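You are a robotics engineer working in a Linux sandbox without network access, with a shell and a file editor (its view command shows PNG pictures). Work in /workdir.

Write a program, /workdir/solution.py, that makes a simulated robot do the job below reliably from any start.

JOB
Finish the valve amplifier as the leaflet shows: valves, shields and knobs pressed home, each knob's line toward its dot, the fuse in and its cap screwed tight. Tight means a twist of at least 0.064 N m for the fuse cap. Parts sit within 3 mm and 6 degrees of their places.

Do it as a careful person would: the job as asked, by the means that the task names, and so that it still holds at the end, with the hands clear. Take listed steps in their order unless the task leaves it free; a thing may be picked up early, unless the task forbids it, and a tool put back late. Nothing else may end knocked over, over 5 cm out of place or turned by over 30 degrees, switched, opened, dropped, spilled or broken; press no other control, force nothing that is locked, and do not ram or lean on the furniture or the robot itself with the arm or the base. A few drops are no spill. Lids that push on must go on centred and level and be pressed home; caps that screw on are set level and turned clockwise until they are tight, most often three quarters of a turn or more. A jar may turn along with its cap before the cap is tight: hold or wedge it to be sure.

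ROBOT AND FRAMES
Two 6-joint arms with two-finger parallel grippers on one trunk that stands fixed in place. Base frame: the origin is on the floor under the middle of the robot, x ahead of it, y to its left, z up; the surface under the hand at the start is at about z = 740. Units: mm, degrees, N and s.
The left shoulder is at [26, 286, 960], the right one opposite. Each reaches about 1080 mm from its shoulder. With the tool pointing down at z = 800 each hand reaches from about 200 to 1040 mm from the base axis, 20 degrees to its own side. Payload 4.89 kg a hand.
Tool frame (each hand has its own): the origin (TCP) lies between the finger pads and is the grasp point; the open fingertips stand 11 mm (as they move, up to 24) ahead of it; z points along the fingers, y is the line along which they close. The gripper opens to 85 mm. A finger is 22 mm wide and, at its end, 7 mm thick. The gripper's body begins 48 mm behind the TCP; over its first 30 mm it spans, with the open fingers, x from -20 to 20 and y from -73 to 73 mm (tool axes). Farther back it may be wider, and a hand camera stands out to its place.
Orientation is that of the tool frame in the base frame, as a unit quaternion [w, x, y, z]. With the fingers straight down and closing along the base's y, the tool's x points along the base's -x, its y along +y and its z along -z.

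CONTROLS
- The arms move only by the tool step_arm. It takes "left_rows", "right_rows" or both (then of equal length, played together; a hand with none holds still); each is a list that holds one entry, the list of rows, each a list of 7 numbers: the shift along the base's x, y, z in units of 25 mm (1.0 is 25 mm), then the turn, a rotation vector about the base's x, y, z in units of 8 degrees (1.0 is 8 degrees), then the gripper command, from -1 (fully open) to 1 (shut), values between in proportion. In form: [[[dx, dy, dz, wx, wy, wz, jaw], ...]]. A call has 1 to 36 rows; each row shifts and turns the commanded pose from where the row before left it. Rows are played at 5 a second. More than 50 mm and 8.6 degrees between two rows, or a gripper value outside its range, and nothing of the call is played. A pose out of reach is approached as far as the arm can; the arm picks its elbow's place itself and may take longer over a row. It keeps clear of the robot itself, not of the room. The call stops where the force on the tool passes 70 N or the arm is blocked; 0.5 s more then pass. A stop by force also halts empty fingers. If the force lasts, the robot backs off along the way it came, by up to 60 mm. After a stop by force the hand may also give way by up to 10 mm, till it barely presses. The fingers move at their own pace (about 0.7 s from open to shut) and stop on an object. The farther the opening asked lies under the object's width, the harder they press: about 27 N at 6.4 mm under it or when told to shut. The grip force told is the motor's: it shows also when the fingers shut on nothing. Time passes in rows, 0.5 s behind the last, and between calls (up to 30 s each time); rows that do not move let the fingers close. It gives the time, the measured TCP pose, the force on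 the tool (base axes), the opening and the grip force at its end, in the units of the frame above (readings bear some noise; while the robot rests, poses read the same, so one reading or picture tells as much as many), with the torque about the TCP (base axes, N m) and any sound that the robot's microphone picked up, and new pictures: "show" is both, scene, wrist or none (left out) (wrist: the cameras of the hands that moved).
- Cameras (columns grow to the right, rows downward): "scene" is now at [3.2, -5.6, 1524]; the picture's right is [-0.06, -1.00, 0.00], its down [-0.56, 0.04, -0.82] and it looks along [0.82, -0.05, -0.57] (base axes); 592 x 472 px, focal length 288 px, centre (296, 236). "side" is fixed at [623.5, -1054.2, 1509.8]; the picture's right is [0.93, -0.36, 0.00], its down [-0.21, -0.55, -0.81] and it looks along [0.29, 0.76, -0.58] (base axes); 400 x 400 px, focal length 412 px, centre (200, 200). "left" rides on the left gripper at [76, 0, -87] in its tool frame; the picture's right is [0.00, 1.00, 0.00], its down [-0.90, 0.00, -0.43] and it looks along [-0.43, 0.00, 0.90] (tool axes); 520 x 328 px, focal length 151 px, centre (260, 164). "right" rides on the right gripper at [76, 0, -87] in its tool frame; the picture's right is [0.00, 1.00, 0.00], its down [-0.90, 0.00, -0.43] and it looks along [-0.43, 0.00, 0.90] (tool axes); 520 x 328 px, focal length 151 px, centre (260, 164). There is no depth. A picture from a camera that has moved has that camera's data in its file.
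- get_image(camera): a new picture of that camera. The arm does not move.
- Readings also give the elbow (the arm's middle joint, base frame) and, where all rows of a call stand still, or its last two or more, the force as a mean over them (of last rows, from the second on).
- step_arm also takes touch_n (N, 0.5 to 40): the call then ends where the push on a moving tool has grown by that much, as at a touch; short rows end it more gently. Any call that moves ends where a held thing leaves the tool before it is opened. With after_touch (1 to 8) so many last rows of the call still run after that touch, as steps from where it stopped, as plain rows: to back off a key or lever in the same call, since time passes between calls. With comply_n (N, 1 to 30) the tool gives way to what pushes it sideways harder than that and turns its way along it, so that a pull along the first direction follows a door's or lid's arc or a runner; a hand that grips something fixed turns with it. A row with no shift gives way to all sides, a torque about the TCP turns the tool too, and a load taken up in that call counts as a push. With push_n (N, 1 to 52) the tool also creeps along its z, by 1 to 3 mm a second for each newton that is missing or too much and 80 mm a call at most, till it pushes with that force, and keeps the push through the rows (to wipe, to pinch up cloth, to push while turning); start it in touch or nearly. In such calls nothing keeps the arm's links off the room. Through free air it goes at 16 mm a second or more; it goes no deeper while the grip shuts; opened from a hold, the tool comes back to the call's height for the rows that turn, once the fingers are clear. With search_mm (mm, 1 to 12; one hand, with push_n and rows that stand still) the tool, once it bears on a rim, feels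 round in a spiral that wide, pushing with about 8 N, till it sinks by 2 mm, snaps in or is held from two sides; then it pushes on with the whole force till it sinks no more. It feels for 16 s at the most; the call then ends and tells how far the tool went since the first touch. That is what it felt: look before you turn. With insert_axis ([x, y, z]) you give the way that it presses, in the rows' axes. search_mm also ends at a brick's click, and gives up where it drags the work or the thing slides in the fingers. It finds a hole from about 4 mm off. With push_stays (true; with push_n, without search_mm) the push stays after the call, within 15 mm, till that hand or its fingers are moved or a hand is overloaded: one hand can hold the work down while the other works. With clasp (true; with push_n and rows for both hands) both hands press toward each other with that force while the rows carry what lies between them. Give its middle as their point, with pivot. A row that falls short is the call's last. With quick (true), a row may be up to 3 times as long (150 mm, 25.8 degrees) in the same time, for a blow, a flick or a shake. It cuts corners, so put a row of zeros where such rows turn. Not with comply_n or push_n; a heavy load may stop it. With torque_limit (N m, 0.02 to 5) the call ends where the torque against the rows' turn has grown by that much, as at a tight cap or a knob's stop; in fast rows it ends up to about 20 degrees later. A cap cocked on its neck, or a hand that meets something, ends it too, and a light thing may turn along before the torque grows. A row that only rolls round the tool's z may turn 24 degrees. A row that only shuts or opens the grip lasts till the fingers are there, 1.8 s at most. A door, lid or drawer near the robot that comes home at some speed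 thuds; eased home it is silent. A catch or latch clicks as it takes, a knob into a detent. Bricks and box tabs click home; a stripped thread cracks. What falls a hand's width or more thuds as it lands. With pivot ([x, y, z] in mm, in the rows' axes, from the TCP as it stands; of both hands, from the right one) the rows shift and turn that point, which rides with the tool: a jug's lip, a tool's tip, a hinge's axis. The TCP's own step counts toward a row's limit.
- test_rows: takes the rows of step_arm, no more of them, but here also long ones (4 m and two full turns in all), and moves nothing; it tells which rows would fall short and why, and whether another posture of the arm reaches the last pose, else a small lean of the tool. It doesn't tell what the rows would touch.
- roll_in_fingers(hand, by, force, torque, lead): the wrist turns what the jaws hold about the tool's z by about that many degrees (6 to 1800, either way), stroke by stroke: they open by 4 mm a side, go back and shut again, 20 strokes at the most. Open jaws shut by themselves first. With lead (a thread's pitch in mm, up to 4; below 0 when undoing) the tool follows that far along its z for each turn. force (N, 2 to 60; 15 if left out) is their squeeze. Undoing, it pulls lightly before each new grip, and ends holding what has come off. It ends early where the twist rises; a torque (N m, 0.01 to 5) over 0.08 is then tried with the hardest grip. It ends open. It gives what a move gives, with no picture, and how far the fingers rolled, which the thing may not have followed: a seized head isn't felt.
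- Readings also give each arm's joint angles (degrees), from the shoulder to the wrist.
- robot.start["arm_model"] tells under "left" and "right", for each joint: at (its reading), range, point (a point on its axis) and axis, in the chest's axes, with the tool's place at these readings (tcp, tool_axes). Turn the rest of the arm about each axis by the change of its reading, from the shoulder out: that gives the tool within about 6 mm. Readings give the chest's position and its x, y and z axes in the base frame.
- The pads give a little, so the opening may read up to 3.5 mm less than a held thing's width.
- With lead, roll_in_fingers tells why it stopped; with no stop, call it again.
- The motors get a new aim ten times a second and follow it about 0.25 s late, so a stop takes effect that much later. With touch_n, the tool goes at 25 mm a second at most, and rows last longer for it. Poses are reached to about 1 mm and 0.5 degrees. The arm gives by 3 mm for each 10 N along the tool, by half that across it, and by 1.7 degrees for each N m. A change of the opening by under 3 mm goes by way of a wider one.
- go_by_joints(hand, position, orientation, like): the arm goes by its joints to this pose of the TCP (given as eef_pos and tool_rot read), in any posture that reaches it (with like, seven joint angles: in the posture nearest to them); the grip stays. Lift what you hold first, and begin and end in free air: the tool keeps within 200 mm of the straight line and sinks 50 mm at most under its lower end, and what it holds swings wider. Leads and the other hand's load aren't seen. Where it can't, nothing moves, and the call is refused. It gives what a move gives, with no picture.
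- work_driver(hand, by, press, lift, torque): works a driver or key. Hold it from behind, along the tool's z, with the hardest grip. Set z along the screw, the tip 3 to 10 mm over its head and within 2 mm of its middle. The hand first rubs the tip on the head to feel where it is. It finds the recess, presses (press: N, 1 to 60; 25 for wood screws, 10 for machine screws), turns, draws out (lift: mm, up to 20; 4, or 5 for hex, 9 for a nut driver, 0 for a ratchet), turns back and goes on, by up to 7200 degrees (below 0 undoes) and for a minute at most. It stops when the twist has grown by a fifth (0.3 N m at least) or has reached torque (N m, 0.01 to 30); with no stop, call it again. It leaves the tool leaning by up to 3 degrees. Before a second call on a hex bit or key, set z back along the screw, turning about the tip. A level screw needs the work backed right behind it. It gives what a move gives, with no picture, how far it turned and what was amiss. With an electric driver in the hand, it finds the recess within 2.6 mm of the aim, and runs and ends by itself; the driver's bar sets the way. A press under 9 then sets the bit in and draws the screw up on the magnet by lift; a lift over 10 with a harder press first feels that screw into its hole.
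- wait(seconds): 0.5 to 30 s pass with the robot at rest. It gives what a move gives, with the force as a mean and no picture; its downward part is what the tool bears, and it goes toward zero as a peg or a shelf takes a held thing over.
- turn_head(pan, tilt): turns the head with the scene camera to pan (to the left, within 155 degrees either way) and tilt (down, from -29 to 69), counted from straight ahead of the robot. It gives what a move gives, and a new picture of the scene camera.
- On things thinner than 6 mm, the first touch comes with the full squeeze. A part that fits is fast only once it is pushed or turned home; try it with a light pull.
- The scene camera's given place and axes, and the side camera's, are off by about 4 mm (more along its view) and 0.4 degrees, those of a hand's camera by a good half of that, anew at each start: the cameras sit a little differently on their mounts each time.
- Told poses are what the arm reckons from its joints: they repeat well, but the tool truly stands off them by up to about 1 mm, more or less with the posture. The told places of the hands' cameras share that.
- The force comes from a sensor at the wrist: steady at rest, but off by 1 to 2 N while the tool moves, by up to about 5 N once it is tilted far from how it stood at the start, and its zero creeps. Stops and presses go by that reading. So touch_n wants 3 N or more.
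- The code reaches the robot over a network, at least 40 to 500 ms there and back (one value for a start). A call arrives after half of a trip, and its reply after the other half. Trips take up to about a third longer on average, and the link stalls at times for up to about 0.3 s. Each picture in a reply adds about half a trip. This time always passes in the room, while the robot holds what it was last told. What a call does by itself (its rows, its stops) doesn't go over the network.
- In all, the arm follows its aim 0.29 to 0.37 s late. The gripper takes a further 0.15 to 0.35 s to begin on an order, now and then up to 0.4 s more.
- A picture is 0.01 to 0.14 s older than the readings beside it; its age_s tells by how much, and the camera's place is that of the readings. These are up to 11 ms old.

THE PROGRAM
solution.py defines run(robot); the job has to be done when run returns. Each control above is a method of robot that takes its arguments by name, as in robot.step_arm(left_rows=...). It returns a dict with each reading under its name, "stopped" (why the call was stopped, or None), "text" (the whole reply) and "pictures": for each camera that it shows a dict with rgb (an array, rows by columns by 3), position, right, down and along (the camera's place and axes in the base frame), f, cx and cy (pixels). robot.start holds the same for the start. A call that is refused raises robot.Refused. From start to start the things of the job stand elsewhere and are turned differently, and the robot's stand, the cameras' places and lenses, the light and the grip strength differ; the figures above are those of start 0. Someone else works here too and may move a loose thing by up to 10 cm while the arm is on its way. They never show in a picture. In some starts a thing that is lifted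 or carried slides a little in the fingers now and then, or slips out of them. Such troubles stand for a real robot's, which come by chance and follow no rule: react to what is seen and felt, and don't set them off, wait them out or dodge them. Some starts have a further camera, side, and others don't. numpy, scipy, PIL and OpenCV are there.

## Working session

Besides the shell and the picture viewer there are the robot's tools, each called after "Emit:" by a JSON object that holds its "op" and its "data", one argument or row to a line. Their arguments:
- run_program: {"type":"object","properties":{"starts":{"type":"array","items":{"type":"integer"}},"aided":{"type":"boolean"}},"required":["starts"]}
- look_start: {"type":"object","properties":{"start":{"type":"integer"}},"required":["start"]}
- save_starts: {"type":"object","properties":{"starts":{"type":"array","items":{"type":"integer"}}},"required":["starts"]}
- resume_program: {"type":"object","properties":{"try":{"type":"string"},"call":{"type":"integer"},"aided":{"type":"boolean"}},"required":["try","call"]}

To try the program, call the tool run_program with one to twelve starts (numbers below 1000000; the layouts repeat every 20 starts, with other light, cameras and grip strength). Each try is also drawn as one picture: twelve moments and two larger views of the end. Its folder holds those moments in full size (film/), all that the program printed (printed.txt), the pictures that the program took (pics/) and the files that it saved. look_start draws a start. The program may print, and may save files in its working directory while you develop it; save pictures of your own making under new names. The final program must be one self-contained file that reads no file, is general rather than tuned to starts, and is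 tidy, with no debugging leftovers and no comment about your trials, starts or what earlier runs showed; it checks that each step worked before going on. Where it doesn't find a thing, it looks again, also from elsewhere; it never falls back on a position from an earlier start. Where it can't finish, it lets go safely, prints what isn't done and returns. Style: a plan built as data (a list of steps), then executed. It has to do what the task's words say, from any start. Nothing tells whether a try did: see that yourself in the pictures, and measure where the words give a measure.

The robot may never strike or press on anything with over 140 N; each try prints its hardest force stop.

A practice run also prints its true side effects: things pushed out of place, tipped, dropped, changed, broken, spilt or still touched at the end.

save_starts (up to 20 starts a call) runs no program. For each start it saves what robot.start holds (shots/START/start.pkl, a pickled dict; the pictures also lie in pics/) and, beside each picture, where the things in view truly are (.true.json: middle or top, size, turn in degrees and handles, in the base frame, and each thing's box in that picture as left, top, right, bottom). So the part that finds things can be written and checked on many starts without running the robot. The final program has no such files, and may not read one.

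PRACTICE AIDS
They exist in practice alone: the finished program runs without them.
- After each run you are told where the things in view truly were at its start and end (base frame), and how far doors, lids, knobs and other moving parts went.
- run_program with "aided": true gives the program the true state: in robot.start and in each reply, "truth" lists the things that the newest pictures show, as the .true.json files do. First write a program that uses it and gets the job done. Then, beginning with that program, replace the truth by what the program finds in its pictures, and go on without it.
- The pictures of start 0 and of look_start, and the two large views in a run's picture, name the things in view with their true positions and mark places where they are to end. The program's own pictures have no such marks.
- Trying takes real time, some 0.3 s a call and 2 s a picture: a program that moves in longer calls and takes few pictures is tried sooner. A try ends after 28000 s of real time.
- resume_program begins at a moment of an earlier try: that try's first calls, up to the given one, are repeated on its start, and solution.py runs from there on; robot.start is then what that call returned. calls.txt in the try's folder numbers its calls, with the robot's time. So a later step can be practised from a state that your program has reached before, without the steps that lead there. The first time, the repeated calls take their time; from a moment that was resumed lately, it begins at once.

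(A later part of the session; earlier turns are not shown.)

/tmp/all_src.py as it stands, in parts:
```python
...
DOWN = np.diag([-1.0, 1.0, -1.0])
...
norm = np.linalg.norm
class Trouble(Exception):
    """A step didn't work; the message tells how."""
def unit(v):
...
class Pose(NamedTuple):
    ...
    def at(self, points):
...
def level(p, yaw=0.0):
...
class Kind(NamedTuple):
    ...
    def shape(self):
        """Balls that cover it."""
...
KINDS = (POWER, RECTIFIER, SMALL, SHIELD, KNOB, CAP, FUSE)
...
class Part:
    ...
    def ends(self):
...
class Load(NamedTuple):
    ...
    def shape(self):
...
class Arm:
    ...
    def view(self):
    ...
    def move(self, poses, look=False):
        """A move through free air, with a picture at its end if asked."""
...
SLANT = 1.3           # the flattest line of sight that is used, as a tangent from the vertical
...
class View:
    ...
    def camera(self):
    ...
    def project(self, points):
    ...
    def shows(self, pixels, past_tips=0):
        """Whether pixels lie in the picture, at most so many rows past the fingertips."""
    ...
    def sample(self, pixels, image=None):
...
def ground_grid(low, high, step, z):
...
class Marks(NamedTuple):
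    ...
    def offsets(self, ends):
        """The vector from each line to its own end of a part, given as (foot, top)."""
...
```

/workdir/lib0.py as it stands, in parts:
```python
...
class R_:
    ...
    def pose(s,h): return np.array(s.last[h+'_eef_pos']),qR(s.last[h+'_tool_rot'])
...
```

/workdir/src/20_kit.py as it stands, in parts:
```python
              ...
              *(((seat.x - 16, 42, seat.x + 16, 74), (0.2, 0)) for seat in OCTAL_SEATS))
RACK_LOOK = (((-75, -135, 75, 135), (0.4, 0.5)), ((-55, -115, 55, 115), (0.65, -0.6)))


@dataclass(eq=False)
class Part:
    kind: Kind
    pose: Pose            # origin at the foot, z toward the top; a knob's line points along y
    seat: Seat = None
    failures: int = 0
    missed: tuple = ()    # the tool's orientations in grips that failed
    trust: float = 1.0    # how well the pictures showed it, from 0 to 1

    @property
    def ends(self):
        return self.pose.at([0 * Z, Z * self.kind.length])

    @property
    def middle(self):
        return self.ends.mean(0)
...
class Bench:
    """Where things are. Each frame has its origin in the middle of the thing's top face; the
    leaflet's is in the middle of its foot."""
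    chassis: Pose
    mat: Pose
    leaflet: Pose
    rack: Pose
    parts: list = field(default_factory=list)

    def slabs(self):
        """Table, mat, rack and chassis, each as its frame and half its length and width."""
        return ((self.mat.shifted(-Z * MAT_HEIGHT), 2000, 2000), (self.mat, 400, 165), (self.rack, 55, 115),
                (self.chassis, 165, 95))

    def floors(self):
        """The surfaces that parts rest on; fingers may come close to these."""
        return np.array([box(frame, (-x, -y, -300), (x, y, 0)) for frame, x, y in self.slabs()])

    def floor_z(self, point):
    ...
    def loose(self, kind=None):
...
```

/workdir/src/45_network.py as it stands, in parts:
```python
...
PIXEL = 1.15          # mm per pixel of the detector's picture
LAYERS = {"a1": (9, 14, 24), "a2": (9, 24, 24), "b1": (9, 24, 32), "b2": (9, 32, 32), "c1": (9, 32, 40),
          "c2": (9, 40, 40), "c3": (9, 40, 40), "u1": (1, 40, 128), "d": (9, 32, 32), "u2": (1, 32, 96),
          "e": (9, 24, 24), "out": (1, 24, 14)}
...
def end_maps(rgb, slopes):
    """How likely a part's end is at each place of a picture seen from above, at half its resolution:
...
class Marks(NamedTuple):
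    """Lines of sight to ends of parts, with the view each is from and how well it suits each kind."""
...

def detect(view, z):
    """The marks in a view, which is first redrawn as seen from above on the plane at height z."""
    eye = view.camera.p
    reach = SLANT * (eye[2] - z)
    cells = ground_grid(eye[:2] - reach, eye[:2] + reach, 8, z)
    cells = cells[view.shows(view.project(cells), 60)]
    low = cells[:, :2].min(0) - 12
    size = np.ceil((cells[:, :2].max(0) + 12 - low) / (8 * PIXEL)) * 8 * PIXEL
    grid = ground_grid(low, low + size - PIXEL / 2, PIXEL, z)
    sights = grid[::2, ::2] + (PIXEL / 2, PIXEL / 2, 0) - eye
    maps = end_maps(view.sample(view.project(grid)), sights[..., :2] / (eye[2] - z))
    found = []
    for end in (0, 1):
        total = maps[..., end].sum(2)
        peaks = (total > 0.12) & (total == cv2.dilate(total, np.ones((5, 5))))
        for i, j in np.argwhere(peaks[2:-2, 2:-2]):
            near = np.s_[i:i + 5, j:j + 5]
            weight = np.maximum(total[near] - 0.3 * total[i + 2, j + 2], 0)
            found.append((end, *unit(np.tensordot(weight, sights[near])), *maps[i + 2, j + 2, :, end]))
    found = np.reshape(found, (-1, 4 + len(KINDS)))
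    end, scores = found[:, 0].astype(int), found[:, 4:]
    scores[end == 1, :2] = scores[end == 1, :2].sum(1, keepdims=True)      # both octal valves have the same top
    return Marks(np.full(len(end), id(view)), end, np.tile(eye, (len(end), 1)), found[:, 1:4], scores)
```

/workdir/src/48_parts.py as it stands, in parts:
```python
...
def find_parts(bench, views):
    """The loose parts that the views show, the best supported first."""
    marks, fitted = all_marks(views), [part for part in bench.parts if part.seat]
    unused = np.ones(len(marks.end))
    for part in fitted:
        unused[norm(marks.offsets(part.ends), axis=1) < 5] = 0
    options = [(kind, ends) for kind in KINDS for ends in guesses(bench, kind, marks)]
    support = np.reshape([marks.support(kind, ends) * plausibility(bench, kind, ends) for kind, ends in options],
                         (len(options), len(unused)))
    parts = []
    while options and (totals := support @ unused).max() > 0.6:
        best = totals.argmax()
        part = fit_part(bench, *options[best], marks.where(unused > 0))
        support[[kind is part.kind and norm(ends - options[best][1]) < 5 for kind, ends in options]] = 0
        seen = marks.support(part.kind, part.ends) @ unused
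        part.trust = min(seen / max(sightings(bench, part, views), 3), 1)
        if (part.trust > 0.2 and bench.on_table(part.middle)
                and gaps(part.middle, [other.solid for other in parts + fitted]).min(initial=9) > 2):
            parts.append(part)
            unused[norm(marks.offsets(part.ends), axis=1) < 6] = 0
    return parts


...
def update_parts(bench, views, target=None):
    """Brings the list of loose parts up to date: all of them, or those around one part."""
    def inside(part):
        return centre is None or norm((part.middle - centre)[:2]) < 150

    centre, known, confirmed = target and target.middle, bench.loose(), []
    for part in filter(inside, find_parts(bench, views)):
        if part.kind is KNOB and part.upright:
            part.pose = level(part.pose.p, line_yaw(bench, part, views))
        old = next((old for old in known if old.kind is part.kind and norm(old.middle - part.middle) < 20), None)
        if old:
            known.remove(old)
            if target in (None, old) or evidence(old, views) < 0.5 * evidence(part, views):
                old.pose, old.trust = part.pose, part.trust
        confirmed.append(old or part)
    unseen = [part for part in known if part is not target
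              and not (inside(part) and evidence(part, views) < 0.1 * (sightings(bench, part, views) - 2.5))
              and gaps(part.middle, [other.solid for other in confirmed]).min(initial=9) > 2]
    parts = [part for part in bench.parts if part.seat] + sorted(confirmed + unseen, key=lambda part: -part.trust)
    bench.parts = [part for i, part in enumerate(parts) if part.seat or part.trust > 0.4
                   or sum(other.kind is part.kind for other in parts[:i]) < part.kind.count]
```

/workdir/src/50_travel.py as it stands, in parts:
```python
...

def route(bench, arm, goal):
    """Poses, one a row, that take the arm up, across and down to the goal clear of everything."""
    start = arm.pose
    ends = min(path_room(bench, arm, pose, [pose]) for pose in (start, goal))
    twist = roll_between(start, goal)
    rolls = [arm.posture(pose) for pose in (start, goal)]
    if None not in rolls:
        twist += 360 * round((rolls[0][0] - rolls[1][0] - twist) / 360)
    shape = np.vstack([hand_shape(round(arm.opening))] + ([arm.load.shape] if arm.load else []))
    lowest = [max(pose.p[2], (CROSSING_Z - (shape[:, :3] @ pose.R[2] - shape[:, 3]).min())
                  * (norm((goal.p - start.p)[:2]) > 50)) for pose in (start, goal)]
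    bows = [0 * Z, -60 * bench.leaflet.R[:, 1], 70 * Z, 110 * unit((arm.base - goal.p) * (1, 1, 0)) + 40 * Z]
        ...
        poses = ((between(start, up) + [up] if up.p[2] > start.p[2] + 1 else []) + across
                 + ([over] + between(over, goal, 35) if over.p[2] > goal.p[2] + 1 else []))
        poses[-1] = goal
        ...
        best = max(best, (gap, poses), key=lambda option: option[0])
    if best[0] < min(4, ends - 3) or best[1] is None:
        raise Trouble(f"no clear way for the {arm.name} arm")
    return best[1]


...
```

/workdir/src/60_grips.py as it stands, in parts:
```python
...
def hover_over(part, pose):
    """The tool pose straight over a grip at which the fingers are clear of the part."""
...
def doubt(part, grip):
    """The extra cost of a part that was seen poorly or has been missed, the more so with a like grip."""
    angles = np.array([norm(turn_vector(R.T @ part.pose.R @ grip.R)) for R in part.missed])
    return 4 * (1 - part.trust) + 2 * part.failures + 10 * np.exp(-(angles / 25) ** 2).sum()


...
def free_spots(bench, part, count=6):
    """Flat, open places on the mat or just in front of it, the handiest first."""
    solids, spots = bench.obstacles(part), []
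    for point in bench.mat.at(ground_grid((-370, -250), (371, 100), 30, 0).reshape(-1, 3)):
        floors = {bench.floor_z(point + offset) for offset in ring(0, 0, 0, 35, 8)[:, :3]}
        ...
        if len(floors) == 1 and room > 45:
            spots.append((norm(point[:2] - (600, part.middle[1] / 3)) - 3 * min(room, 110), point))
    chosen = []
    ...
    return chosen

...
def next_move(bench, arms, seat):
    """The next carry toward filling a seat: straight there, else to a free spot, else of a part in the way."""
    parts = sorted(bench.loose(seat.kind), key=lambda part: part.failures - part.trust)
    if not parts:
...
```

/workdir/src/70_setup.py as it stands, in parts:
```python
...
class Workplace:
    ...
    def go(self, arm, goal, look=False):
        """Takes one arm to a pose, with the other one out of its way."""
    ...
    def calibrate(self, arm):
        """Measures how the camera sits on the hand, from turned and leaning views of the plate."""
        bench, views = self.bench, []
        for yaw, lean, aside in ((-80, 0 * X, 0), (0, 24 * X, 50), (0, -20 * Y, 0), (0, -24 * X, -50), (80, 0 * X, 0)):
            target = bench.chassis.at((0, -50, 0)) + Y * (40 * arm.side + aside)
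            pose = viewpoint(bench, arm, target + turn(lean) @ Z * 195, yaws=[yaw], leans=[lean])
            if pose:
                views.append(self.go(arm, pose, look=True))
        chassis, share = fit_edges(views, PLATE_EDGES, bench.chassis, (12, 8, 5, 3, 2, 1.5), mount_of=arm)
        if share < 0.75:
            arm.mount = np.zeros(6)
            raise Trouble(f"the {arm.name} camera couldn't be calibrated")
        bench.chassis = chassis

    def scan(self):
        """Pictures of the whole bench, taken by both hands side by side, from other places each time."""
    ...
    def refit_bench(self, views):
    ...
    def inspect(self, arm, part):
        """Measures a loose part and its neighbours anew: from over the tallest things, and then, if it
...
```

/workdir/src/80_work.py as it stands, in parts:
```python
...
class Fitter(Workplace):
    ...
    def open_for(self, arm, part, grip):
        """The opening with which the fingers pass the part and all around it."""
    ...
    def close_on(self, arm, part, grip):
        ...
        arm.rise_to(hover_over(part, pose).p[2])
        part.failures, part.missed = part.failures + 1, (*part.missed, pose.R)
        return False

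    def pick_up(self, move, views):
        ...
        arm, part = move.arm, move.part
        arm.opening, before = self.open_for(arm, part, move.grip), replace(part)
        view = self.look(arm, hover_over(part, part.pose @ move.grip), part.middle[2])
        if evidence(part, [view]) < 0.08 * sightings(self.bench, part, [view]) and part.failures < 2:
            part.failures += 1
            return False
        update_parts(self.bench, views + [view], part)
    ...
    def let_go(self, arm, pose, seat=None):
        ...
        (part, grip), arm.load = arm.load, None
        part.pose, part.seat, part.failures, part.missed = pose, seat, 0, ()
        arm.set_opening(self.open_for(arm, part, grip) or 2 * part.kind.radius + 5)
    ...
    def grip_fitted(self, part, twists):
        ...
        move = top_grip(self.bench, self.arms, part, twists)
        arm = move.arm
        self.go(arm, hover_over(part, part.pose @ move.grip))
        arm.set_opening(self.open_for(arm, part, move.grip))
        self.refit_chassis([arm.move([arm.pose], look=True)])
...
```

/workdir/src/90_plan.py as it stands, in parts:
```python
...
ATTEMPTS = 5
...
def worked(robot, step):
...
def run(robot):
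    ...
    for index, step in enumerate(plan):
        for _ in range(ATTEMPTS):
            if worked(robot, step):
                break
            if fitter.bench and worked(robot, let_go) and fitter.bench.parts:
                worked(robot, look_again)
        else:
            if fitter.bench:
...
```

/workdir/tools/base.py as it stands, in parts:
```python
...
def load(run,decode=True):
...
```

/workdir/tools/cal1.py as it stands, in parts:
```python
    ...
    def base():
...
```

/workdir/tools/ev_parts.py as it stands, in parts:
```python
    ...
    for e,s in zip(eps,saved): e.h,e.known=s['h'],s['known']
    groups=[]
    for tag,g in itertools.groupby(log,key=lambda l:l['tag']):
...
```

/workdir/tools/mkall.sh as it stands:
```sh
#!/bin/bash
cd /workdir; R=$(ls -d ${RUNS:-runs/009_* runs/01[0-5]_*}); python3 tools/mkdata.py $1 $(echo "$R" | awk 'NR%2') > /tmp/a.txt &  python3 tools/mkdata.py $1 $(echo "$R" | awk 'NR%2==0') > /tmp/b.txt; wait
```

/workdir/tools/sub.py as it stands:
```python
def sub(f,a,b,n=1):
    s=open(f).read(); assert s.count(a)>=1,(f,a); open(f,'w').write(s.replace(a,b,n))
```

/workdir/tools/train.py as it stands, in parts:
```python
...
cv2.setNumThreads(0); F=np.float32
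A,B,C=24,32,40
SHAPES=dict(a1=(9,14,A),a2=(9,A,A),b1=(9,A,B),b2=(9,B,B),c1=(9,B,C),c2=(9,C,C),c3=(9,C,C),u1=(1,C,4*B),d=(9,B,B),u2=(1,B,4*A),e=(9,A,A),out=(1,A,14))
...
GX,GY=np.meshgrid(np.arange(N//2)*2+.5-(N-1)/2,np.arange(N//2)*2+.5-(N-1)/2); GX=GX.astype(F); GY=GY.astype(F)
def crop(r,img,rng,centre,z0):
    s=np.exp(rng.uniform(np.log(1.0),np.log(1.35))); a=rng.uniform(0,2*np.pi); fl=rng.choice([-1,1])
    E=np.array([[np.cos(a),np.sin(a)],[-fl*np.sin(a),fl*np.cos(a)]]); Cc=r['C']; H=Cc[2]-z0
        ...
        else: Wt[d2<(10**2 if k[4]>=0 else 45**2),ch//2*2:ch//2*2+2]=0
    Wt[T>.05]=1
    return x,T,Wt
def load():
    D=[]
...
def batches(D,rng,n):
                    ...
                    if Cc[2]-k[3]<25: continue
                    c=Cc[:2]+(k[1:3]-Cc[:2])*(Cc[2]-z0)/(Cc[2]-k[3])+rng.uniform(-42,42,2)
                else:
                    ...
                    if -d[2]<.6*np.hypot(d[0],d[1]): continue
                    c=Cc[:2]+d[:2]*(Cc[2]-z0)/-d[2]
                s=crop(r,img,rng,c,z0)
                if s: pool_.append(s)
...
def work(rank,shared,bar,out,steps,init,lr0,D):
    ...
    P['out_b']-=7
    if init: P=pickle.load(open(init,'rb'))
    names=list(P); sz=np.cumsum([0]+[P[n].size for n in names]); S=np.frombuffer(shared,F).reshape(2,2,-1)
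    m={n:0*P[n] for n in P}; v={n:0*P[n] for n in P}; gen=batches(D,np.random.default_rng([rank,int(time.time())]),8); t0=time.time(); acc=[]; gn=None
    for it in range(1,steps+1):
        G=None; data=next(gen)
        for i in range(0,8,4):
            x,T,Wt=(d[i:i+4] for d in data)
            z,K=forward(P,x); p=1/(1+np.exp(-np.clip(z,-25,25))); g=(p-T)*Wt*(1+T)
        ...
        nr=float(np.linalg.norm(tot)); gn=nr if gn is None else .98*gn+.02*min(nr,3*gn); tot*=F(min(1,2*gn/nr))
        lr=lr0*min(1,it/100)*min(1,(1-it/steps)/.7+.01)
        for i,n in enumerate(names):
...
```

```bash
cd /workdir && export OPENBLAS_NUM_THREADS=1; (V=1 python3 tools/ev_parts.py nets/v3.pkl runs/015_start79 runs/013_start53 > /tmp/a.txt 2>&1 & V=1 python3 tools/ev_parts.py nets/v3.pkl runs/015_start66 runs/013_start43 > /tmp/b.txt 2>&1; wait); cat /tmp/a.txt /tmp/b.txt | cut -c1-170
```

```text
015_start79 shot 110 ep 21 fuse cap [439.  58. 752.] 90 flip ('fuse cap', array([1.5, 0. , 0.3]), 91, 178, np.float64(0.41))
015_start79 scan 153 ep 23 valve shield [416. 189. 755.] 90 flip ('valve shield', array([1.3, 0.4, 0. ]), 90, 180, np.float64(0.34))
015_start79 scan 153 ep 21 fuse cap [439.  58. 752.] 90 flip ('fuse cap', array([0.3, 0.7, 0.2]), 90, 178, np.float64(0.4))
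015_start79 shot 203 ep 26 small valve [870.  84. 760.] 90 missed None
015_start79 shot 203 ghost valve shield [948.   3. 772.] 0 0.28
015_start79 scan 281 ep 15 rectifier valve [ 451. -174.  755.] 91 missed None
015_start79 scan 281 ep 26 small valve [870.  84. 760.] 90 missed None
015_start79 scan 281 ep 23 valve shield [416. 189. 755.] 90 missed None
015_start79 scan 281 ep 19 control knob [460.  -4. 752.] 99 missed None
015_start79 scan 281 ep 20 control knob [471. -52. 752.] 99 missed None
015_start79 scan 281 ep 21 fuse cap [439.  58. 752.] 90 missed None
015_start79 scan 281 ghost valve shield [950.   2. 772.] 0 0.24
015_start79 shot 304 ep 32 small valve [584. 520. 751.] 90 missed None
015_start79 shot 304 ghost fuse [600. 568. 756.] 0 0.21
015_start79 shot 373 ep 38 valve shield [ 506. -355.  755.] 90 rough ('valve shield', array([-0.6, -0.3,  4.4]), 80, 10, np.float64(0.33))
015_start79 scan 415 ghost control knob [ 934. -165.  752.] 99 1
015_start79 scan 415 ghost control knob [ 522. -125.  752.] 100 0.6
015_start79 scan 415 ghost valve shield [429. -51. 772.] 180 0.58
015_start79 scan 415 ghost small valve [562. -66. 769.] 0 0.57
015_start79 scan 415 ghost valve shield [ 955. -231.  755.] 90 0.56
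015_start79 scan 415 ghost control knob [723. 465. 761.] 100 0.52
015_start79 scan 415 ghost control knob [471. -51. 752.] 100 0.44
015_start79 scan 415 ghost valve shield [949.   2. 772.] 0 0.38
015_start79 scan 415 ghost fuse cap [708.  37. 806.] 0 0.32
015_start79 scan 415 ghost power valve [639. 449. 766.] 88 0.29
015_start79 scan 415 ghost small valve [548. 200. 751.] 90 0.27
015_start79 scan 415 ghost rectifier valve [ 433. -239.  756.] 91 0.26
015_start79 scan 415 ghost small valve [947. 131. 769.] 0 0.25
015_start79 scan 549 ep 31 fuse [898. 432. 765.] 0 missed None
015_start79 scan 549 ghost fuse [ 671. -206.  752.] 90 0.72
015_start79 scan 549 ghost control knob [722. 465. 761.] 100 0.61
015_start79 scan 549 ghost control knob [472. -52. 752.] 100 0.58
015_start79 scan 549 ghost control knob [ 935. -165.  752.] 100 0.58
015_start79 scan 549 ghost small valve [547. 200. 751.] 90 0.43
015_start79 scan 549 ghost fuse [1003.  199.  751.] 8 0.42
015_start79 scan 549 ghost fuse [ 664. -217.  767.] 13 0.42
015_start79 scan 549 ghost control knob [ 523. -126.  752.] 100 0.42
015_start79 scan 549 ghost valve shield [787. 521. 755.] 90 0.37
015_start79 scan 549 ghost power valve [637. 450. 765.] 90 0.35
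015_start79 scan 549 ghost rectifier valve [552. 404. 756.] 91 0.31
015_start79 scan 549 ghost small valve [448. 284. 751.] 90 0.3
015_start79 scan 549 ghost valve shield [ 955. -231.  755.] 90 0.28
015_start79 scan 549 ghost valve shield [433. -51. 772.] 180 0.23
015_start79 scan 549 ghost fuse cap [707.  38. 806.] 0 0.23
015_start79 scan 549 ghost small valve [956. 215. 769.] 0 0.23
015_start79 scan 578 ep 31 fuse [898. 432. 765.] 0 missed None
015_start79 scan 578 ghost valve shield [ 955. -231.  755.] 90 0.86
015_start79 scan 578 ghost fuse [ 671. -206.  752.] 90 0.74
015_start79 scan 578 ghost control knob [ 933. -165.  752.] 100 0.72
015_start79 scan 578 ghost control knob [473. -52. 752.] 100 0.7
015_start79 scan 578 ghost valve shield [430. -52. 772.] 180 0.49
015_start79 scan 578 ghost small valve [447. 284. 751.] 90 0.48
015_start79 scan 578 ghost fuse [ 660. -211.  765.] 39 0.41
015_start79 scan 578 ghost control knob [ 539. -152.  752.] 100 0.41
015_start79 scan 578 ghost fuse cap [707.  38. 806.] 0 0.38
015_start79 scan 578 ghost valve shield [787. 521. 755.] 90 0.36
015_start79 scan 578 ghost small valve [547. 200. 751.] 90 0.31
015_start79 scan 578 ghost control knob [ 521. -126.  752.] 100 0.28
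015_start79 scan 578 ghost rectifier valve [552. 406. 756.] 91 0.27
015_start79 scan 578 ghost power valve [636. 449. 766.] 90 0.27
013_start53 scan 19 ep 0 power valve [843.   7. 799.] 0 turn ('power valve', array([-2.8, -1. ,  4.4]), 2, 2, np.float64(0.79))
013_start53 scan 205 ep 31 valve shield [490.  39. 755.] 90 missed None
insp lying valve shield {'ok': 2} trust [0.36 0.41]
insp up power valve {'ok': 1} trust [0.74 0.74]
insp up rectifier valve {'ok': 1} trust [0.48 0.48]
insp up small valve {'ok': 3} trust [0.71 0.73]
insp up valve shield {'ok': 2} trust [0.62 0.67]
scan ghost control knob {'ghost': 12} trust [0.28 0.58]
scan ghost fuse {'ghost': 5} trust [0.41 0.42]
scan ghost fuse cap {'ghost': 3} trust [0.23 0.32]
scan ghost power valve {'ghost': 3} trust [0.27 0.29]
scan ghost rectifier valve {'ghost': 3} trust [0.26 0.27]
scan ghost small valve {'ghost': 8} trust [0.23 0.3 ]
scan ghost valve shield {'ghost': 10} trust [0.23 0.38]
scan lying control knob {'ok': 5, 'missed': 2} trust [0.46 0.52]
scan lying fuse cap {'flip': 1, 'missed': 1} trust [0.4 0.4]
scan lying power valve {'rough': 1, 'ok': 2} trust [0.28 0.31]
scan lying rectifier valve {'ok': 1, 'missed': 1} trust [0.27 0.27]
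scan lying small valve {'ok': 1, 'missed': 1} trust [0.44 0.44]
scan lying valve shield {'ok': 5, 'flip': 1, 'missed': 2} trust [0.27 0.36]
scan up control knob {'ok': 17} trust [0.69 0.79]
scan up fuse {'ok': 7, 'missed': 2} trust [0.62 0.76]
scan up fuse cap {'ok': 4} trust [0.8  0.89]
scan up power valve {'ok': 2, 'turn': 1} trust [0.42 0.69]
scan up rectifier valve {'ok': 2} trust [0.43 0.56]
scan up small valve {'ok': 10} trust [0.49 0.69]
scan up valve shield {'ok': 6} trust [0.63 0.92]
shot ghost fuse {'ghost': 1} trust [0.21 0.21]
shot ghost valve shield {'ghost': 1} trust [0.28 0.28]
shot lying control knob {'ok': 4} trust [0.38 0.43]
shot lying fuse cap {'flip': 1} trust [0.41 0.41]
shot lying rectifier valve {'ok': 1} trust [0.37 0.37]
shot lying small valve {'ok': 1, 'missed': 2} trust [0.32 0.32]
shot lying valve shield {'ok': 1, 'rough': 1} trust [0.33 0.35]
shot up control knob {'ok': 1} trust [0.68 0.68]
shot up fuse {'ok': 1} trust [0.52 0.52]
shot up fuse cap {'ok': 1} trust [0.48 0.48]
shot up small valve {'ok': 3} trust [0.53 0.61]
015_start66 shot 50 ep 15 valve shield [803. 237. 808.] 90 missed None
015_start66 shot 181 ep 23 valve shield [686. 445. 764.] 90 flip ('valve shield', array([ 1. , -0.3,  0.4]), 90, 179, np.float64(0.26))
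015_start66 shot 181 ghost valve shield [613. 501. 781.] 0 0.21
015_start66 shot 233 ep 28 fuse cap [795. 236. 805.] 90 missed None
015_start66 shot 267 ghost valve shield [724. 467. 773.] 95 0.37
015_start66 shot 267 ghost valve shield [647. 474. 781.] 0 0.26
015_start66 scan 290 ep 28 fuse cap [795. 236. 805.] 90 flip ('fuse cap', array([ 0.7, -0.6,  0.9]), 90, 178, np.float64(0.24))
015_start66 shot 330 ep 34 valve shield [906. 234. 755.] 90 flip ('valve shield', array([-1.1, -0.1,  0.3]), 90, 180, np.float64(0.27))
015_start66 shot 364 ep 36 rectifier valve [ 707. -251.  764.] 91 turn ('rectifier valve', array([-2.6, -2.2, 13.8]), 63, 29, np.float64(0.21))
015_start66 shot 417 ep 40 control knob [725. 564. 752.] 99 rough ('control knob', array([1.1, 0. , 2.8]), 83, 17, np.float64(0.44))
015_start66 scan 423 ep 37 power valve [ 789. -302.  756.] 91 missed None
015_start66 scan 423 ep 39 rectifier valve [562. -16. 764.] 91 missed None
015_start66 scan 423 ep 21 valve shield [592. 470. 764.] 90 missed None
015_start66 scan 423 ep 22 control knob [858. 423. 761.] 98 turn ('control knob', array([ 8.7, -2.2,  0.1]), 100, 59, np.float64(0.67))
015_start66 scan 423 ep 28 fuse cap [795. 236. 805.] 90 missed None
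015_start66 scan 423 ghost valve shield [889. 203. 779.] 31 0.33
015_start66 shot 464 ep 42 fuse cap [ 810. -177.  778.] 90 missed None
015_start66 shot 482 ep 44 control knob [577. 130. 761.] 99 rough ('control knob', array([-1.7, -0.4,  0.4]), 103, 20, np.float64(0.4))
015_start66 shot 533 ep 49 fuse cap [794. 229. 805.] 180 missed None
015_start66 shot 533 ghost valve shield [865. 236. 766.] 97 0.39
015_start66 shot 533 ghost valve shield [765. 350. 781.] 180 0.29
015_start66 scan 540 ep 39 rectifier valve [562. -16. 764.] 91 missed None
015_start66 scan 540 ep 21 valve shield [592. 470. 764.] 90 missed None
015_start66 scan 540 ep 49 fuse cap [794. 229. 805.] 180 missed None
015_start66 scan 540 ghost valve shield [824. 217. 813.] 85 0.29
013_start43 scan 98 ep 18 power valve [493. 208. 755.] 91 missed None
013_start43 scan 110 ep 18 power valve [493. 208. 755.] 91 missed None
013_start43 insp 163 ghost fuse [ 671. -160.  807.] 42 0.34
insp ghost fuse {'ghost': 1} trust [0.34 0.34]
insp lying control knob {'ok': 1} trust [0.58 0.58]
insp lying power valve {'ok': 1} trust [0.59 0.59]
scan flip fuse cap {'missed': 1} trust 
scan flip valve shield {'ok': 3} trust [0.35 0.38]
scan ghost valve shield {'ghost': 2} trust [0.29 0.31]
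scan lying control knob {'ok': 11, 'rough': 2, 'turn': 1} trust [0.29 0.44]
scan lying fuse cap {'flip': 1, 'missed': 1} trust [0.24 0.24]
scan lying power valve {'missed': 3, 'ok': 4} trust [0.22 0.31]
scan lying rectifier valve {'missed': 2} trust 
scan lying valve shield {'ok': 5, 'missed': 2} trust [0.3  0.38]
scan up control knob {'ok': 26} trust [0.7  0.86]
scan up fuse {'ok': 10} trust [0.59 0.74]
scan up fuse cap {'ok': 7} trust [0.7  0.75]
scan up power valve {'ok': 5} trust [0.56 0.66]
scan up rectifier valve {'ok': 8} trust [0.49 0.75]
scan up small valve {'ok': 27} trust [0.4  0.76]
scan up valve shield {'ok': 19} trust [0.61 0.83]
shot flip fuse cap {'ok': 1, 'missed': 1} trust [0.45 0.45]
shot flip valve shield {'ok': 2} trust [0.44 0.52]
shot ghost valve shield {'ghost': 5} trust [0.21 0.29]
shot lying control knob {'ok': 5, 'rough': 2} trust [0.3 0.4]
shot lying fuse cap {'missed': 2} trust 
shot lying power valve {'ok': 1} trust [0.23 0.23]
shot lying rectifier valve {'turn': 1, 'ok': 1} trust [0.21 0.22]
shot lying valve shield {'missed': 1, 'ok': 1, 'flip': 2} trust [0.26 0.27]
shot up control knob {'ok': 1} trust [0.81 0.81]
shot up small valve {'ok': 2} trust [0.56 0.6 ]
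```

```bash
cd /workdir && export OPENBLAS_NUM_THREADS=1; sed -i "s/^    groups=\[\]/    groups=[]; log=[l for l in log if l['truth']]/" tools/ev_parts.py; (python3 tools/ev_parts.py nets/v3.pkl runs/015_start67 > /tmp/a.txt 2>&1 & python3 tools/ev_parts.py nets/v3.pkl runs/015_start65 > /tmp/b.txt 2>&1; wait); cat /tmp/a.txt /tmp/b.txt | grep -v " up " | cut -c1-170; cat > /tmp/t.py <<'E'
exec(open('/workdir/tools/base.py').read())
for run in ('runs/015_start79','runs/015_start78','runs/015_start62'):
    log,ex=load(run,False); n=[i for i,l in enumerate(log) if not l['truth']]
    print(len(log),len(n),n[:1],[(log[i]['truth'],log[i]['tag'],log[i]['call'],log[i]['read']['time']) for i in n[:1]])
E
python3 /tmp/t.py
```

```text
scan flip control knob {'ok': 5} trust [0.43 0.53]
scan ghost rectifier valve {'ghost': 1} trust [0.24 0.24]
scan lying control knob {'ok': 12} trust [0.26 0.48]
scan lying fuse cap {'flip': 3, 'ok': 1} trust [0.26 0.29]
scan lying power valve {'missed': 1, 'ok': 7} trust [0.28 0.35]
scan lying rectifier valve {'ok': 2} trust [0.27 0.32]
scan lying valve shield {'ok': 8, 'missed': 1, 'flip': 1} trust [0.21 0.33]
shot flip control knob {'ok': 1} trust [0.48 0.48]
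shot lying control knob {'ok': 4} trust [0.2 0.3]
shot lying fuse cap {'flip': 1} trust [0.31 0.31]
shot lying power valve {'ok': 5} trust [0.2  0.34]
shot lying rectifier valve {'ok': 2} trust [0.28 0.42]
shot lying valve shield {'ok': 5, 'rough': 1, 'flip': 1} trust [0.3  0.41]
scan flip control knob {'ok': 3} trust [0.46 0.51]
scan flip fuse cap {'missed': 1, 'ok': 3} trust [0.38 0.39]
scan flip valve shield {'ok': 1, 'missed': 1} trust [0.57 0.57]
scan ghost fuse {'ghost': 3} trust [0.41 0.46]
scan lying control knob {'ok': 7, 'missed': 1} trust [0.4  0.49]
scan lying fuse {'ok': 3} trust [0.67 0.69]
scan lying fuse cap {'flip': 1} trust [0.37 0.37]
scan lying power valve {'ok': 3, 'missed': 1} trust [0.27 0.32]
scan lying rectifier valve {'ok': 2, 'missed': 1} trust [0.21 0.24]
scan lying small valve {'ok': 7, 'missed': 2} trust [0.22 0.4 ]
scan lying valve shield {'ok': 6, 'missed': 1} trust [0.36 0.42]
shot flip control knob {'ok': 1} trust [0.6 0.6]
shot flip fuse cap {'ok': 1} trust [0.35 0.35]
shot flip valve shield {'ok': 3} trust [0.35 0.54]
shot ghost fuse cap {'ghost': 1} trust [0.42 0.42]
shot ghost valve shield {'ghost': 1} trust [0.21 0.21]
shot lying control knob {'rough': 1, 'ok': 1} trust [0.45 0.46]
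shot lying fuse cap {'flip': 2} trust [0.31 0.37]
shot lying power valve {'ok': 1, 'rough': 1} trust [0.21 0.22]
shot lying rectifier valve {'ok': 1, 'missed': 1} trust [0.37 0.37]
shot lying small valve {'ok': 2} trust [0.24 0.36]
shot lying valve shield {'flip': 1, 'ok': 6} trust [0.26 0.39]
383 136 [247] [([], 'letgo', 403, 1016.2)]
385 74 [219] [([], 'letgo', 349, 871.9)]
365 0 [] []
```

```bash
cd /workdir && cp tools/train.py tools/train_old.py && python3 - <<'E'
exec(open('tools/sub.py').read())
f='tools/train.py'
sub(f,'A,B,C=24,32,40','A,B,C=24,40,48')
sub(f,'def crop(r,img,rng,centre,z0):','def crop(r,img,rng,centre,z0,aim):')
sub(f,"a=rng.uniform(0,2*np.pi); fl","a=np.arctan2(*(aim-r['C'][:2])[::-1])+rng.uniform(-.42,.42); fl")
sub(f,"    Wt[T>.05]=1\n","    Wt[T>.05]=1\n    Wt*=np.clip((x[...,12]*F(.55)-abs(x[...,13]))*F(H/8)+F(2),0,1)[...,None]\n")
sub(f,"c=Cc[:2]+(k[1:3]-Cc[:2])*(Cc[2]-z0)/(Cc[2]-k[3])+rng.uniform(-42,42,2)","aim=Cc[:2]+(k[1:3]-Cc[:2])*(Cc[2]-z0)/(Cc[2]-k[3]); mid=Cc[:2]+(k[6:8]-Cc[:2])*(Cc[2]-z0)/(Cc[2]-k[8])\n                    c=aim+np.clip((mid-aim)*.7,-28,28)+rng.uniform(-22,22,2)")
sub(f,"c=Cc[:2]+d[:2]*(Cc[2]-z0)/-d[2]","aim=c=Cc[:2]+d[:2]*(Cc[2]-z0)/-d[2]")
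sub(f,"s=crop(r,img,rng,c,z0)","s=crop(r,img,rng,c,z0,aim)")
sub(f,"min(1,(1-it/steps)/.7+.01)","min(1,(1-it/steps)/.9+.01)")
sub(f,"    if init: P=pickle.load(open(init,'rb'))\n","""    if init:
        for n,w in pickle.load(open(init,'rb')).items():
            if n[:2] in('u1','u2'): w=w.reshape(*w.shape[:-1],4,-1); t=P[n].reshape(*P[n].shape[:-1],4,-1)
            else: t=P[n]
            if w.ndim>=3: t[:,w.shape[1]:]*=F(.1)
            t[tuple(map(slice,w.shape))]=w
""")
f='src/45_network.py'
sub(f,'''LAYERS = {"a1": (9, 14, 24), "a2": (9, 24, 24), "b1": (9, 24, 32), "b2": (9, 32, 32), "c1": (9, 32, 40),
          "c2": (9, 40, 40), "c3": (9, 40, 40), "u1": (1, 40, 128), "d": (9, 32, 32), "u2": (1, 32, 96),''','''LAYERS = {"a1": (9, 14, 24), "a2": (9, 24, 24), "b1": (9, 24, 40), "b2": (9, 40, 40), "c1": (9, 40, 48),
          "c2": (9, 48, 48), "c3": (9, 48, 48), "u1": (1, 48, 160), "d": (9, 40, 40), "u2": (1, 40, 96),''')
s=open(f).read(); s=s[:s.index('def detect(view, z):')]
s+='''def sector_marks(view, frame):
    """The marks in the 45 degree sector that lies along x of a level frame under the camera. The view
    is first redrawn as seen from above on that frame's plane."""
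    def in_sector(points):
        return abs(points[..., 1]) <= np.tan(np.pi / 8) * points[..., 0]

    height = view.camera.p[2] - frame.p[2]
    cells = ground_grid((0, -height), (SLANT * height, height), 8, 0)
    cells = cells[in_sector(cells + X * 8) & view.shows(view.project(frame.at(cells)), 60)]
    if len(cells) == 0:
        return
    low = cells[:, :2].min(0) - 36
    size = np.ceil((cells[:, :2].max(0) + 36 - low) / (8 * PIXEL)) * 8 * PIXEL
    grid = ground_grid(low, low + size - PIXEL / 2, PIXEL, 0)
    sights = grid[::2, ::2] + (PIXEL / 2, PIXEL / 2, -height)
    maps = end_maps(view.sample(view.project(frame.at(grid))), sights[..., :2] / height)
    for end in (0, 1):
        total = maps[..., end].sum(2)
        peaks = (total > 0.1) & (total == cv2.dilate(total, np.ones((5, 5))))
        for i, j in np.argwhere(peaks[2:-2, 2:-2]):
            near = np.s_[i:i + 5, j:j + 5]
            ray = unit(np.tensordot(np.maximum(total[near] - 0.3 * total[i + 2, j + 2], 0), sights[near]))
            if in_sector(ray):
                yield end, *frame.R @ ray, *maps[i + 2, j + 2, :, end]


def detect(view, z):
    """The marks in a view of parts at about height z."""
    eye = view.camera.p
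    found = np.reshape([mark for bearing in range(0, 360, 45) for mark in sector_marks(view, level((*eye[:2], z), bearing))],
                       (-1, 4 + len(KINDS)))
    end, scores = found[:, 0].astype(int), found[:, 4:]
    scores[end == 1, :2] = scores[end == 1, :2].sum(1, keepdims=True)      # both octal valves have the same top
    return Marks(np.full(len(end), id(view)), end, np.tile(eye, (len(end), 1)), found[:, 1:4], scores)


'''
open(f,'w').write(s)
E
HOLD=start53,start79,start66,start43 nohup python3 tools/train.py nets/v4.pkl 14000 nets/v3.pkl 0.005 > nets/v4.log 2>&1 &
sleep 570; awk 'NR>6 && NR%3==0' nets/v4.log | tr '\n' ';'
```

```text
500 rel 0.408 36s;1250 rel 0.365 88s;2000 rel 0.350 139s;2750 rel 0.361 193s;3500 rel 0.340 267s;4250 rel 0.337 342s;5000 rel 0.304 395s;5750 rel 0.301 447s;6500 rel 0.297 510s;
```

```bash
cd /workdir && python3 - <<'E'
exec(open('tools/sub.py').read())
f='src/20_kit.py'
sub(f,'''    failures: int = 0
    missed: tuple = ()    # the tool's orientations in grips that failed
''','''    tries: tuple = ()     # the tool's orientation in each try to grip it since it was last put down
''')
sub(f,'''    parts: list = field(default_factory=list)
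''','''    parts: list = field(default_factory=list)
    clutter: np.ndarray = field(default_factory=lambda: np.zeros(len(SPOTS)))
''')
sub(f,'''RACK_LOOK = (((-75''','''RACK_LOOK = (((-75''')
sub(f,'''

@dataclass(eq=False)
class Part:''','''
# Where on the mat, or just in front of it, a part may be set down.
SPOTS = np.array([(x, y, 0.0) for x in range(-370, 371, 30) for y in range(-250, 100, 30)])


@dataclass(eq=False)
class Part:''')
f='src/60_grips.py'
sub(f,'for R in part.missed])','for R in part.tries])')
sub(f,'2 * part.failures + 10','2 * len(part.tries) + 10')
sub(f,'key=lambda part: part.failures - part.trust','key=lambda part: len(part.tries) - part.trust')
sub(f,'''"""Flat, open places on the mat or just in front of it, the handiest first."""''','''"""Flat, open and bare places, the handiest first."""''')
sub(f,'for point in bench.mat.at(ground_grid((-370, -250), (371, 100), 30, 0).reshape(-1, 3)):','for point, clutter in zip(bench.mat.at(SPOTS), bench.clutter):')
sub(f,'- 3 * min(room, 110), point))','- 3 * min(room, 110) + 600 * clutter, point))')
f='src/40_view.py'
open(f,'a').write('''def clutter_at(views, spot):
    """From 0 if the view that shows a spot best has it bare, to 1 if leads or other things lie there."""
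    patch, contrasts = spot + ground_grid((-34, -34), (35, 35), 2, 0), [1.0]
    for view in views:
        pixels = view.project(patch)
        if view.shows(pixels).all() and norm((view.camera.p - spot)[:2]) < view.camera.p[2] - spot[2]:
            rgb = view.sample(pixels, view.smooth)
            ridges = norm(cv2.GaussianBlur(rgb, (0, 0), 1) - cv2.GaussianBlur(rgb, (0, 0), 3), axis=2)
            contrasts.append(ridges.max() / (rgb.mean() + 30))
    return np.clip(min(contrasts) / 0.1 - 0.8, 0, 1)


''')
f='src/50_travel.py'
sub(f,'''def route(bench, arm, goal):
    """Poses, one a row, that take the arm up, across and down to the goal clear of everything."""
    start = arm.pose
''','''def leg(bench, arm, start, goal):
    """Poses, one a row, that take the arm up, across and down to the goal clear of everything; None
    if there are none."""
''')
sub(f,'''    if best[0] < min(4, ends - 3) or best[1] is None:
        raise Trouble(f"no clear way for the {arm.name} arm")
    return best[1]
''','''    return best[1] if best[0] >= min(4, ends - 3) else None


def route(bench, arm, goal):
    """A clear path to the goal, if need be by way of a place high over the bench."""
    if poses := leg(bench, arm, arm.pose, goal):
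        return poses
    for x, y in itertools.product((560.0, 460.0, 680.0), (arm.pose.p[1], goal.p[1], 300.0 * arm.side)):
        over = Pose(np.array([x, y, 1080.0]), DOWN)
        if (first := leg(bench, arm, arm.pose, over)) and (second := leg(bench, arm, over, goal)):
            return first + [over] + second
    raise Trouble(f"no clear way for the {arm.name} arm")
''')
f='src/70_setup.py'
sub(f,'''        bench, views = self.bench, []
        for _ in range(2):
            views += self.scan()
            self.refit_bench(views)
            update_parts(bench, views)
            if all(sum(part.kind is kind for part in bench.parts) >= kind.count for kind in KINDS):
                break
        for part in bench.loose():
            if part in bench.parts and (not part.upright or part.trust < 0.4):
                self.inspect(self.arms[int(part.middle[1] < 0)], part)
''','''        bench, views = self.bench, []
        for _ in range(2):
            views += self.scan()
            self.refit_bench(views)
            bench.clutter = [clutter_at(views, np.r_[spot[:2], bench.floor_z(spot)]) for spot in bench.mat.at(SPOTS)]
            update_parts(bench, views)
            for part in bench.loose():
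                if part in bench.parts and (not part.upright or part.trust < 0.4):
                    self.inspect(self.arms[int(part.middle[1] < 0)], part)
            if all(sum(part.kind is kind for part in bench.parts) >= kind.count for kind in KINDS):
                return
''')
f='src/80_work.py'
sub(f,'''        part.failures, part.missed = part.failures + 1, (*part.missed, pose.R)
''','')
sub(f,'''        arm.opening, before = self.open_for(arm, part, move.grip), replace(part)
''','''        arm.opening, before = self.open_for(arm, part, move.grip), replace(part)
        part.tries += (part.pose.R @ move.grip.R,)
''')
sub(f,''' and part.failures < 2:
            part.failures += 1
''',''' and len(part.tries) < 3:
''')
sub(f,'part.pose, part.seat, part.failures, part.missed = pose, seat, 0, ()','part.pose, part.seat, part.tries = pose, seat, ()')
sub(f,'''        arm = move.arm
        self.go(arm, hover_over(part, part.pose @ move.grip))''','''        arm = move.arm
        part.tries += (part.pose.R @ move.grip.R,)
        self.go(arm, hover_over(part, part.pose @ move.grip))''')
f='src/90_plan.py'
sub(f,'''        for _ in range(ATTEMPTS):
            if worked(robot, step):
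                break
            if fitter.bench and worked(robot, let_go) and fitter.bench.parts:
                worked(robot, look_again)
''','''        ready = True
        for _ in range(ATTEMPTS):
            if ready and worked(robot, step):
                break
            ready = worked(robot, let_go)
            if ready and fitter.bench and fitter.bench.parts:
                worked(robot, look_again)
''')
E
grep -n "failures\|missed" src/[0-9]*.py | grep -v 99_; sleep 420; tail -1 nets/v4.log
```

```text
src/60_grips.py:93:    """The extra cost of a part that was seen poorly or has been missed, the more so with a like grip."""
11000 rel 0.253 1063s
```

```bash
cd /workdir && cat > /tmp/t.py <<'E'
import pickle,glob
for r in sorted(glob.glob('runs/01[23]*')):
    ex=pickle.load(open(r+'/extra.pkl','rb')); c=[c for c in ex['calls'] if c[1]=='roll_in_fingers']
    if c: print(r,[(x[4]['fingers rolled'],(x[4]['stopped'] or '')[:30]) for x in c])
E
python3 /tmp/t.py; grep -h -B12 "no room to grip" runs/013*/notes.txt | cut -c1-200 | tail -8; sleep 200; tail -1 nets/v4.log
```

```text
runs/012_start40 [(540.0, ''), (520.0, 'the twist at the wrist rose to')]
runs/013_start44 [(540.0, ''), (511.0, 'the twist at the wrist rose to')]
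runs/013_start46 [(540.0, ''), (530.0, 'the twist at the wrist rose to')]
runs/013_start51 [(540.0, ''), (511.0, 'the twist at the wrist rose to')]
runs/013_start52 [(540.0, ''), (511.0, 'the twist at the wrist rose to')]
runs/013_start56 [(540.0, ''), (511.0, 'the twist at the wrist rose to')]
13000 rel 0.249 1276s
```

```bash
cd /workdir && sleep 100; tail -1 nets/v4.log; export OPENBLAS_NUM_THREADS=1; sed -i 's/(part.trust > 0.2 and/(part.trust > 0.12 and/' src/48_parts.py; python3 tools/pack.py nets/v4.pkl; cat > tools/ev2.sh <<'E'
#!/bin/bash
# ev2.sh NET RUN... : both CPUs, merged table
cd /workdir; export OPENBLAS_NUM_THREADS=1; N=$1; shift; R=$(echo "$@" | tr ' ' '\n')
OUT=/tmp/sa.pkl V=1 python3 tools/ev_parts.py $N $(echo "$R" | awk 'NR%2') > /tmp/a.txt 2>&1 & OUT=/tmp/sb.pkl V=1 python3 tools/ev_parts.py $N $(echo "$R" | awk 'NR%2==0') > /tmp/b.txt 2>&1; wait
python3 - <<'P'
import pickle,collections,numpy as np
S=collections.defaultdict(list)
for f in('/tmp/sa.pkl','/tmp/sb.pkl'):
    for (tag,how,k),v in pickle.load(open(f,'rb')).items(): S['scan' if tag=='scan' else 'near',how,k if how=='lying' else '']+=v
for k in sorted(S):
    T=[t for r,t in S[k] if t]; print(*k,dict(collections.Counter(r for r,t in S[k])),np.percentile(T,(0,50,100)).round(2) if T else '')
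P
E
chmod +x tools/ev2.sh; sed -i '/^for k in sorted(stat):/,$d' tools/ev_parts.py; echo "pickle.dump(dict(stat),open(os.environ['OUT'],'wb'))" >> tools/ev_parts.py; time tools/ev2.sh - runs/015_start79 runs/015_start66 runs/013_start53 runs/013_start43
```

```text
14000 rel 0.251 1358s
88965
near flip  {'ok': 3, 'missed': 1} [0.62 0.63 0.7 ]
near ghost  {'ghost': 19} [0.13 0.22 0.83]
near lying control knob {'ok': 11, 'turn': 1} [0.48 0.62 0.8 ]
near lying fuse cap {'ok': 1, 'missed': 2} [0.21 0.21 0.21]
near lying power valve {'ok': 2} [0.24 0.45 0.66]
near lying rectifier valve {'ok': 3} [0.27 0.31 0.47]
near lying small valve {'ok': 3} [0.39 0.39 0.44]
near lying valve shield {'ok': 5, 'flip': 2, 'rough': 1} [0.2  0.49 0.62]
near up  {'ok': 16} [0.24 0.75 0.81]
scan flip  {'ok': 3, 'missed': 1} [0.56 0.64 0.69]
scan ghost  {'ghost': 6} [0.25 0.41 0.53]
scan lying control knob {'ok': 19, 'missed': 2} [0.38 0.67 1.  ]
scan lying fuse cap {'flip': 1, 'missed': 3} [0.19 0.19 0.19]
scan lying power valve {'ok': 9, 'missed': 1} [0.3  0.38 0.62]
scan lying rectifier valve {'ok': 3, 'missed': 1} [0.25 0.37 0.45]
scan lying small valve {'ok': 2} [0.58 0.62 0.67]
scan lying valve shield {'ok': 11, 'flip': 2, 'missed': 2} [0.37 0.54 1.  ]
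scan up  {'ok': 150} [0.43 0.85 1.  ]
real	0m56.753s
user	1m30.643s
sys	0m1.886s
```

```bash
cd /workdir && cat /tmp/a.txt /tmp/b.txt | sed 's/np.float64//; s/array//; s/015_start//' | cut -c1-120
```

```text
79 shot 42 ghost valve shield [ 546. -245.  772.] 180 0.32
79 scan 153 ep 23 valve shield [416. 189. 755.] 90 flip ('valve shield', ([0.6, 1. , 0.1]), 90, 179, (0.45))
79 scan 153 ep 21 fuse cap [439.  58. 752.] 90 flip ('fuse cap', ([ 2.3, -1. ,  0.1]), 90, 177, (0.19))
79 shot 186 ghost valve shield [438. 178. 772.] 180 0.15
79 shot 203 ghost fuse [733.  32. 809.] 0 0.15
79 scan 281 ep 15 rectifier valve [ 451. -174.  755.] 91 missed None
79 scan 281 ep 23 valve shield [416. 189. 755.] 90 missed None
79 scan 281 ep 19 control knob [460.  -4. 752.] 99 missed None
79 scan 281 ep 20 control knob [471. -52. 752.] 99 missed None
79 scan 281 ep 21 fuse cap [439.  58. 752.] 90 missed None
79 scan 281 ghost valve shield [1043.  232.  755.] 90 0.29
79 shot 304 ghost fuse [602. 567. 756.] 0 0.22
79 shot 373 ep 38 valve shield [ 506. -355.  755.] 90 flip ('valve shield', ([ 0.3, -0.4,  0.3]), 91, 179, (0.43))
79 shot 373 ghost valve shield [ 499. -393.  772.] 180 0.16
79 shot 373 ghost valve shield [ 473. -363.  772.] 180 0.13
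79 shot 390 ghost valve shield [ 482. -267.  772.] 0 0.23
013_start53 insp 50 ghost fuse [760. -24. 815.] 6 0.19
013_start53 scan 205 ep 31 valve shield [490.  39. 755.] 90 missed None
013_start53 scan 205 ghost valve shield [979. 120. 770.] 180 0.25
66 shot 50 ep 15 valve shield [803. 237. 808.] 90 rough ('valve shield', ([-1.5, -1.2,  4.4]), 98, 8, (0.2))
66 shot 152 ep 22 control knob [858. 423. 761.] 98 turn ('control knob', ([-1.,  2.,  3.]), 129, 31, (0.48))
66 shot 152 ghost fuse [858. 543. 746.] 77 0.13
66 shot 181 ghost valve shield [614. 501. 781.] 180 0.3
66 shot 233 ep 28 fuse cap [795. 236. 805.] 90 missed None
66 shot 267 ghost valve shield [725. 465. 771.] 91 0.55
66 shot 267 ghost valve shield [647. 475. 781.] 0 0.27
66 scan 290 ep 28 fuse cap [795. 236. 805.] 90 missed None
66 scan 290 ghost valve shield [724. 464. 769.] 89 0.53
66 shot 330 ep 34 valve shield [906. 234. 755.] 90 flip ('valve shield', ([0.1, 0.4, 0.3]), 90, 178, (0.38))
66 shot 347 ghost valve shield [807. 280. 826.] 180 0.15
66 shot 417 ghost valve shield [656. 500. 781.] 180 0.29
66 scan 423 ep 28 fuse cap [795. 236. 805.] 90 missed None
66 shot 464 ep 42 fuse cap [ 810. -177.  778.] 90 missed None
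66 shot 499 ghost valve shield [556. 476. 781.] 180 0.3
66 shot 499 ghost valve shield [641. 503. 764.] 92 0.2
66 shot 499 ghost control knob [791. 559. 749.] 180 0.19
66 shot 533 ep 49 fuse cap [794. 229. 805.] 180 missed None
66 shot 533 ghost valve shield [871. 209. 761.] 84 0.83
66 shot 533 ghost valve shield [764. 351. 781.] 180 0.33
66 scan 540 ep 21 valve shield [592. 470. 764.] 90 flip ('valve shield', ([ 0.1,  0.5, -0. ]), 90, 180, (0.47))
66 scan 540 ep 49 fuse cap [794. 229. 805.] 180 missed None
013_start43 scan 19 ghost fuse [594. 372. 760.] 14 0.41
013_start43 scan 98 ghost fuse [598. 378. 759.] 24 0.42
013_start43 scan 110 ep 18 power valve [493. 208. 755.] 91 missed None
013_start43 scan 142 ghost fuse [610. 415. 754.] 54 0.42
```

```bash
cd /workdir && python3 - <<'E'
exec(open('tools/sub.py').read())
f='src/48_parts.py'
sub(f,'''            unused[norm(marks.offsets(part.ends), axis=1) < 6] = 0
''','''            unused[(norm(marks.offsets(np.array([part.ends, part.ends[::-1]])), axis=2) < 6).any(0)] = 0
''')
sub(f,'part.seat or part.trust > 0.4\n','part.seat or part.trust > 0.45\n')
E
export OPENBLAS_NUM_THREADS=1; time tools/mkall.sh votes; cat /tmp/a.txt /tmp/b.txt | grep -c . ; python3 tools/show_eps.py 0,1,2,3,4,5,6 0 "'+v' in how"
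```

```text
48
92
real	3m47.656s
user	6m53.892s
sys	0m4.824s
```

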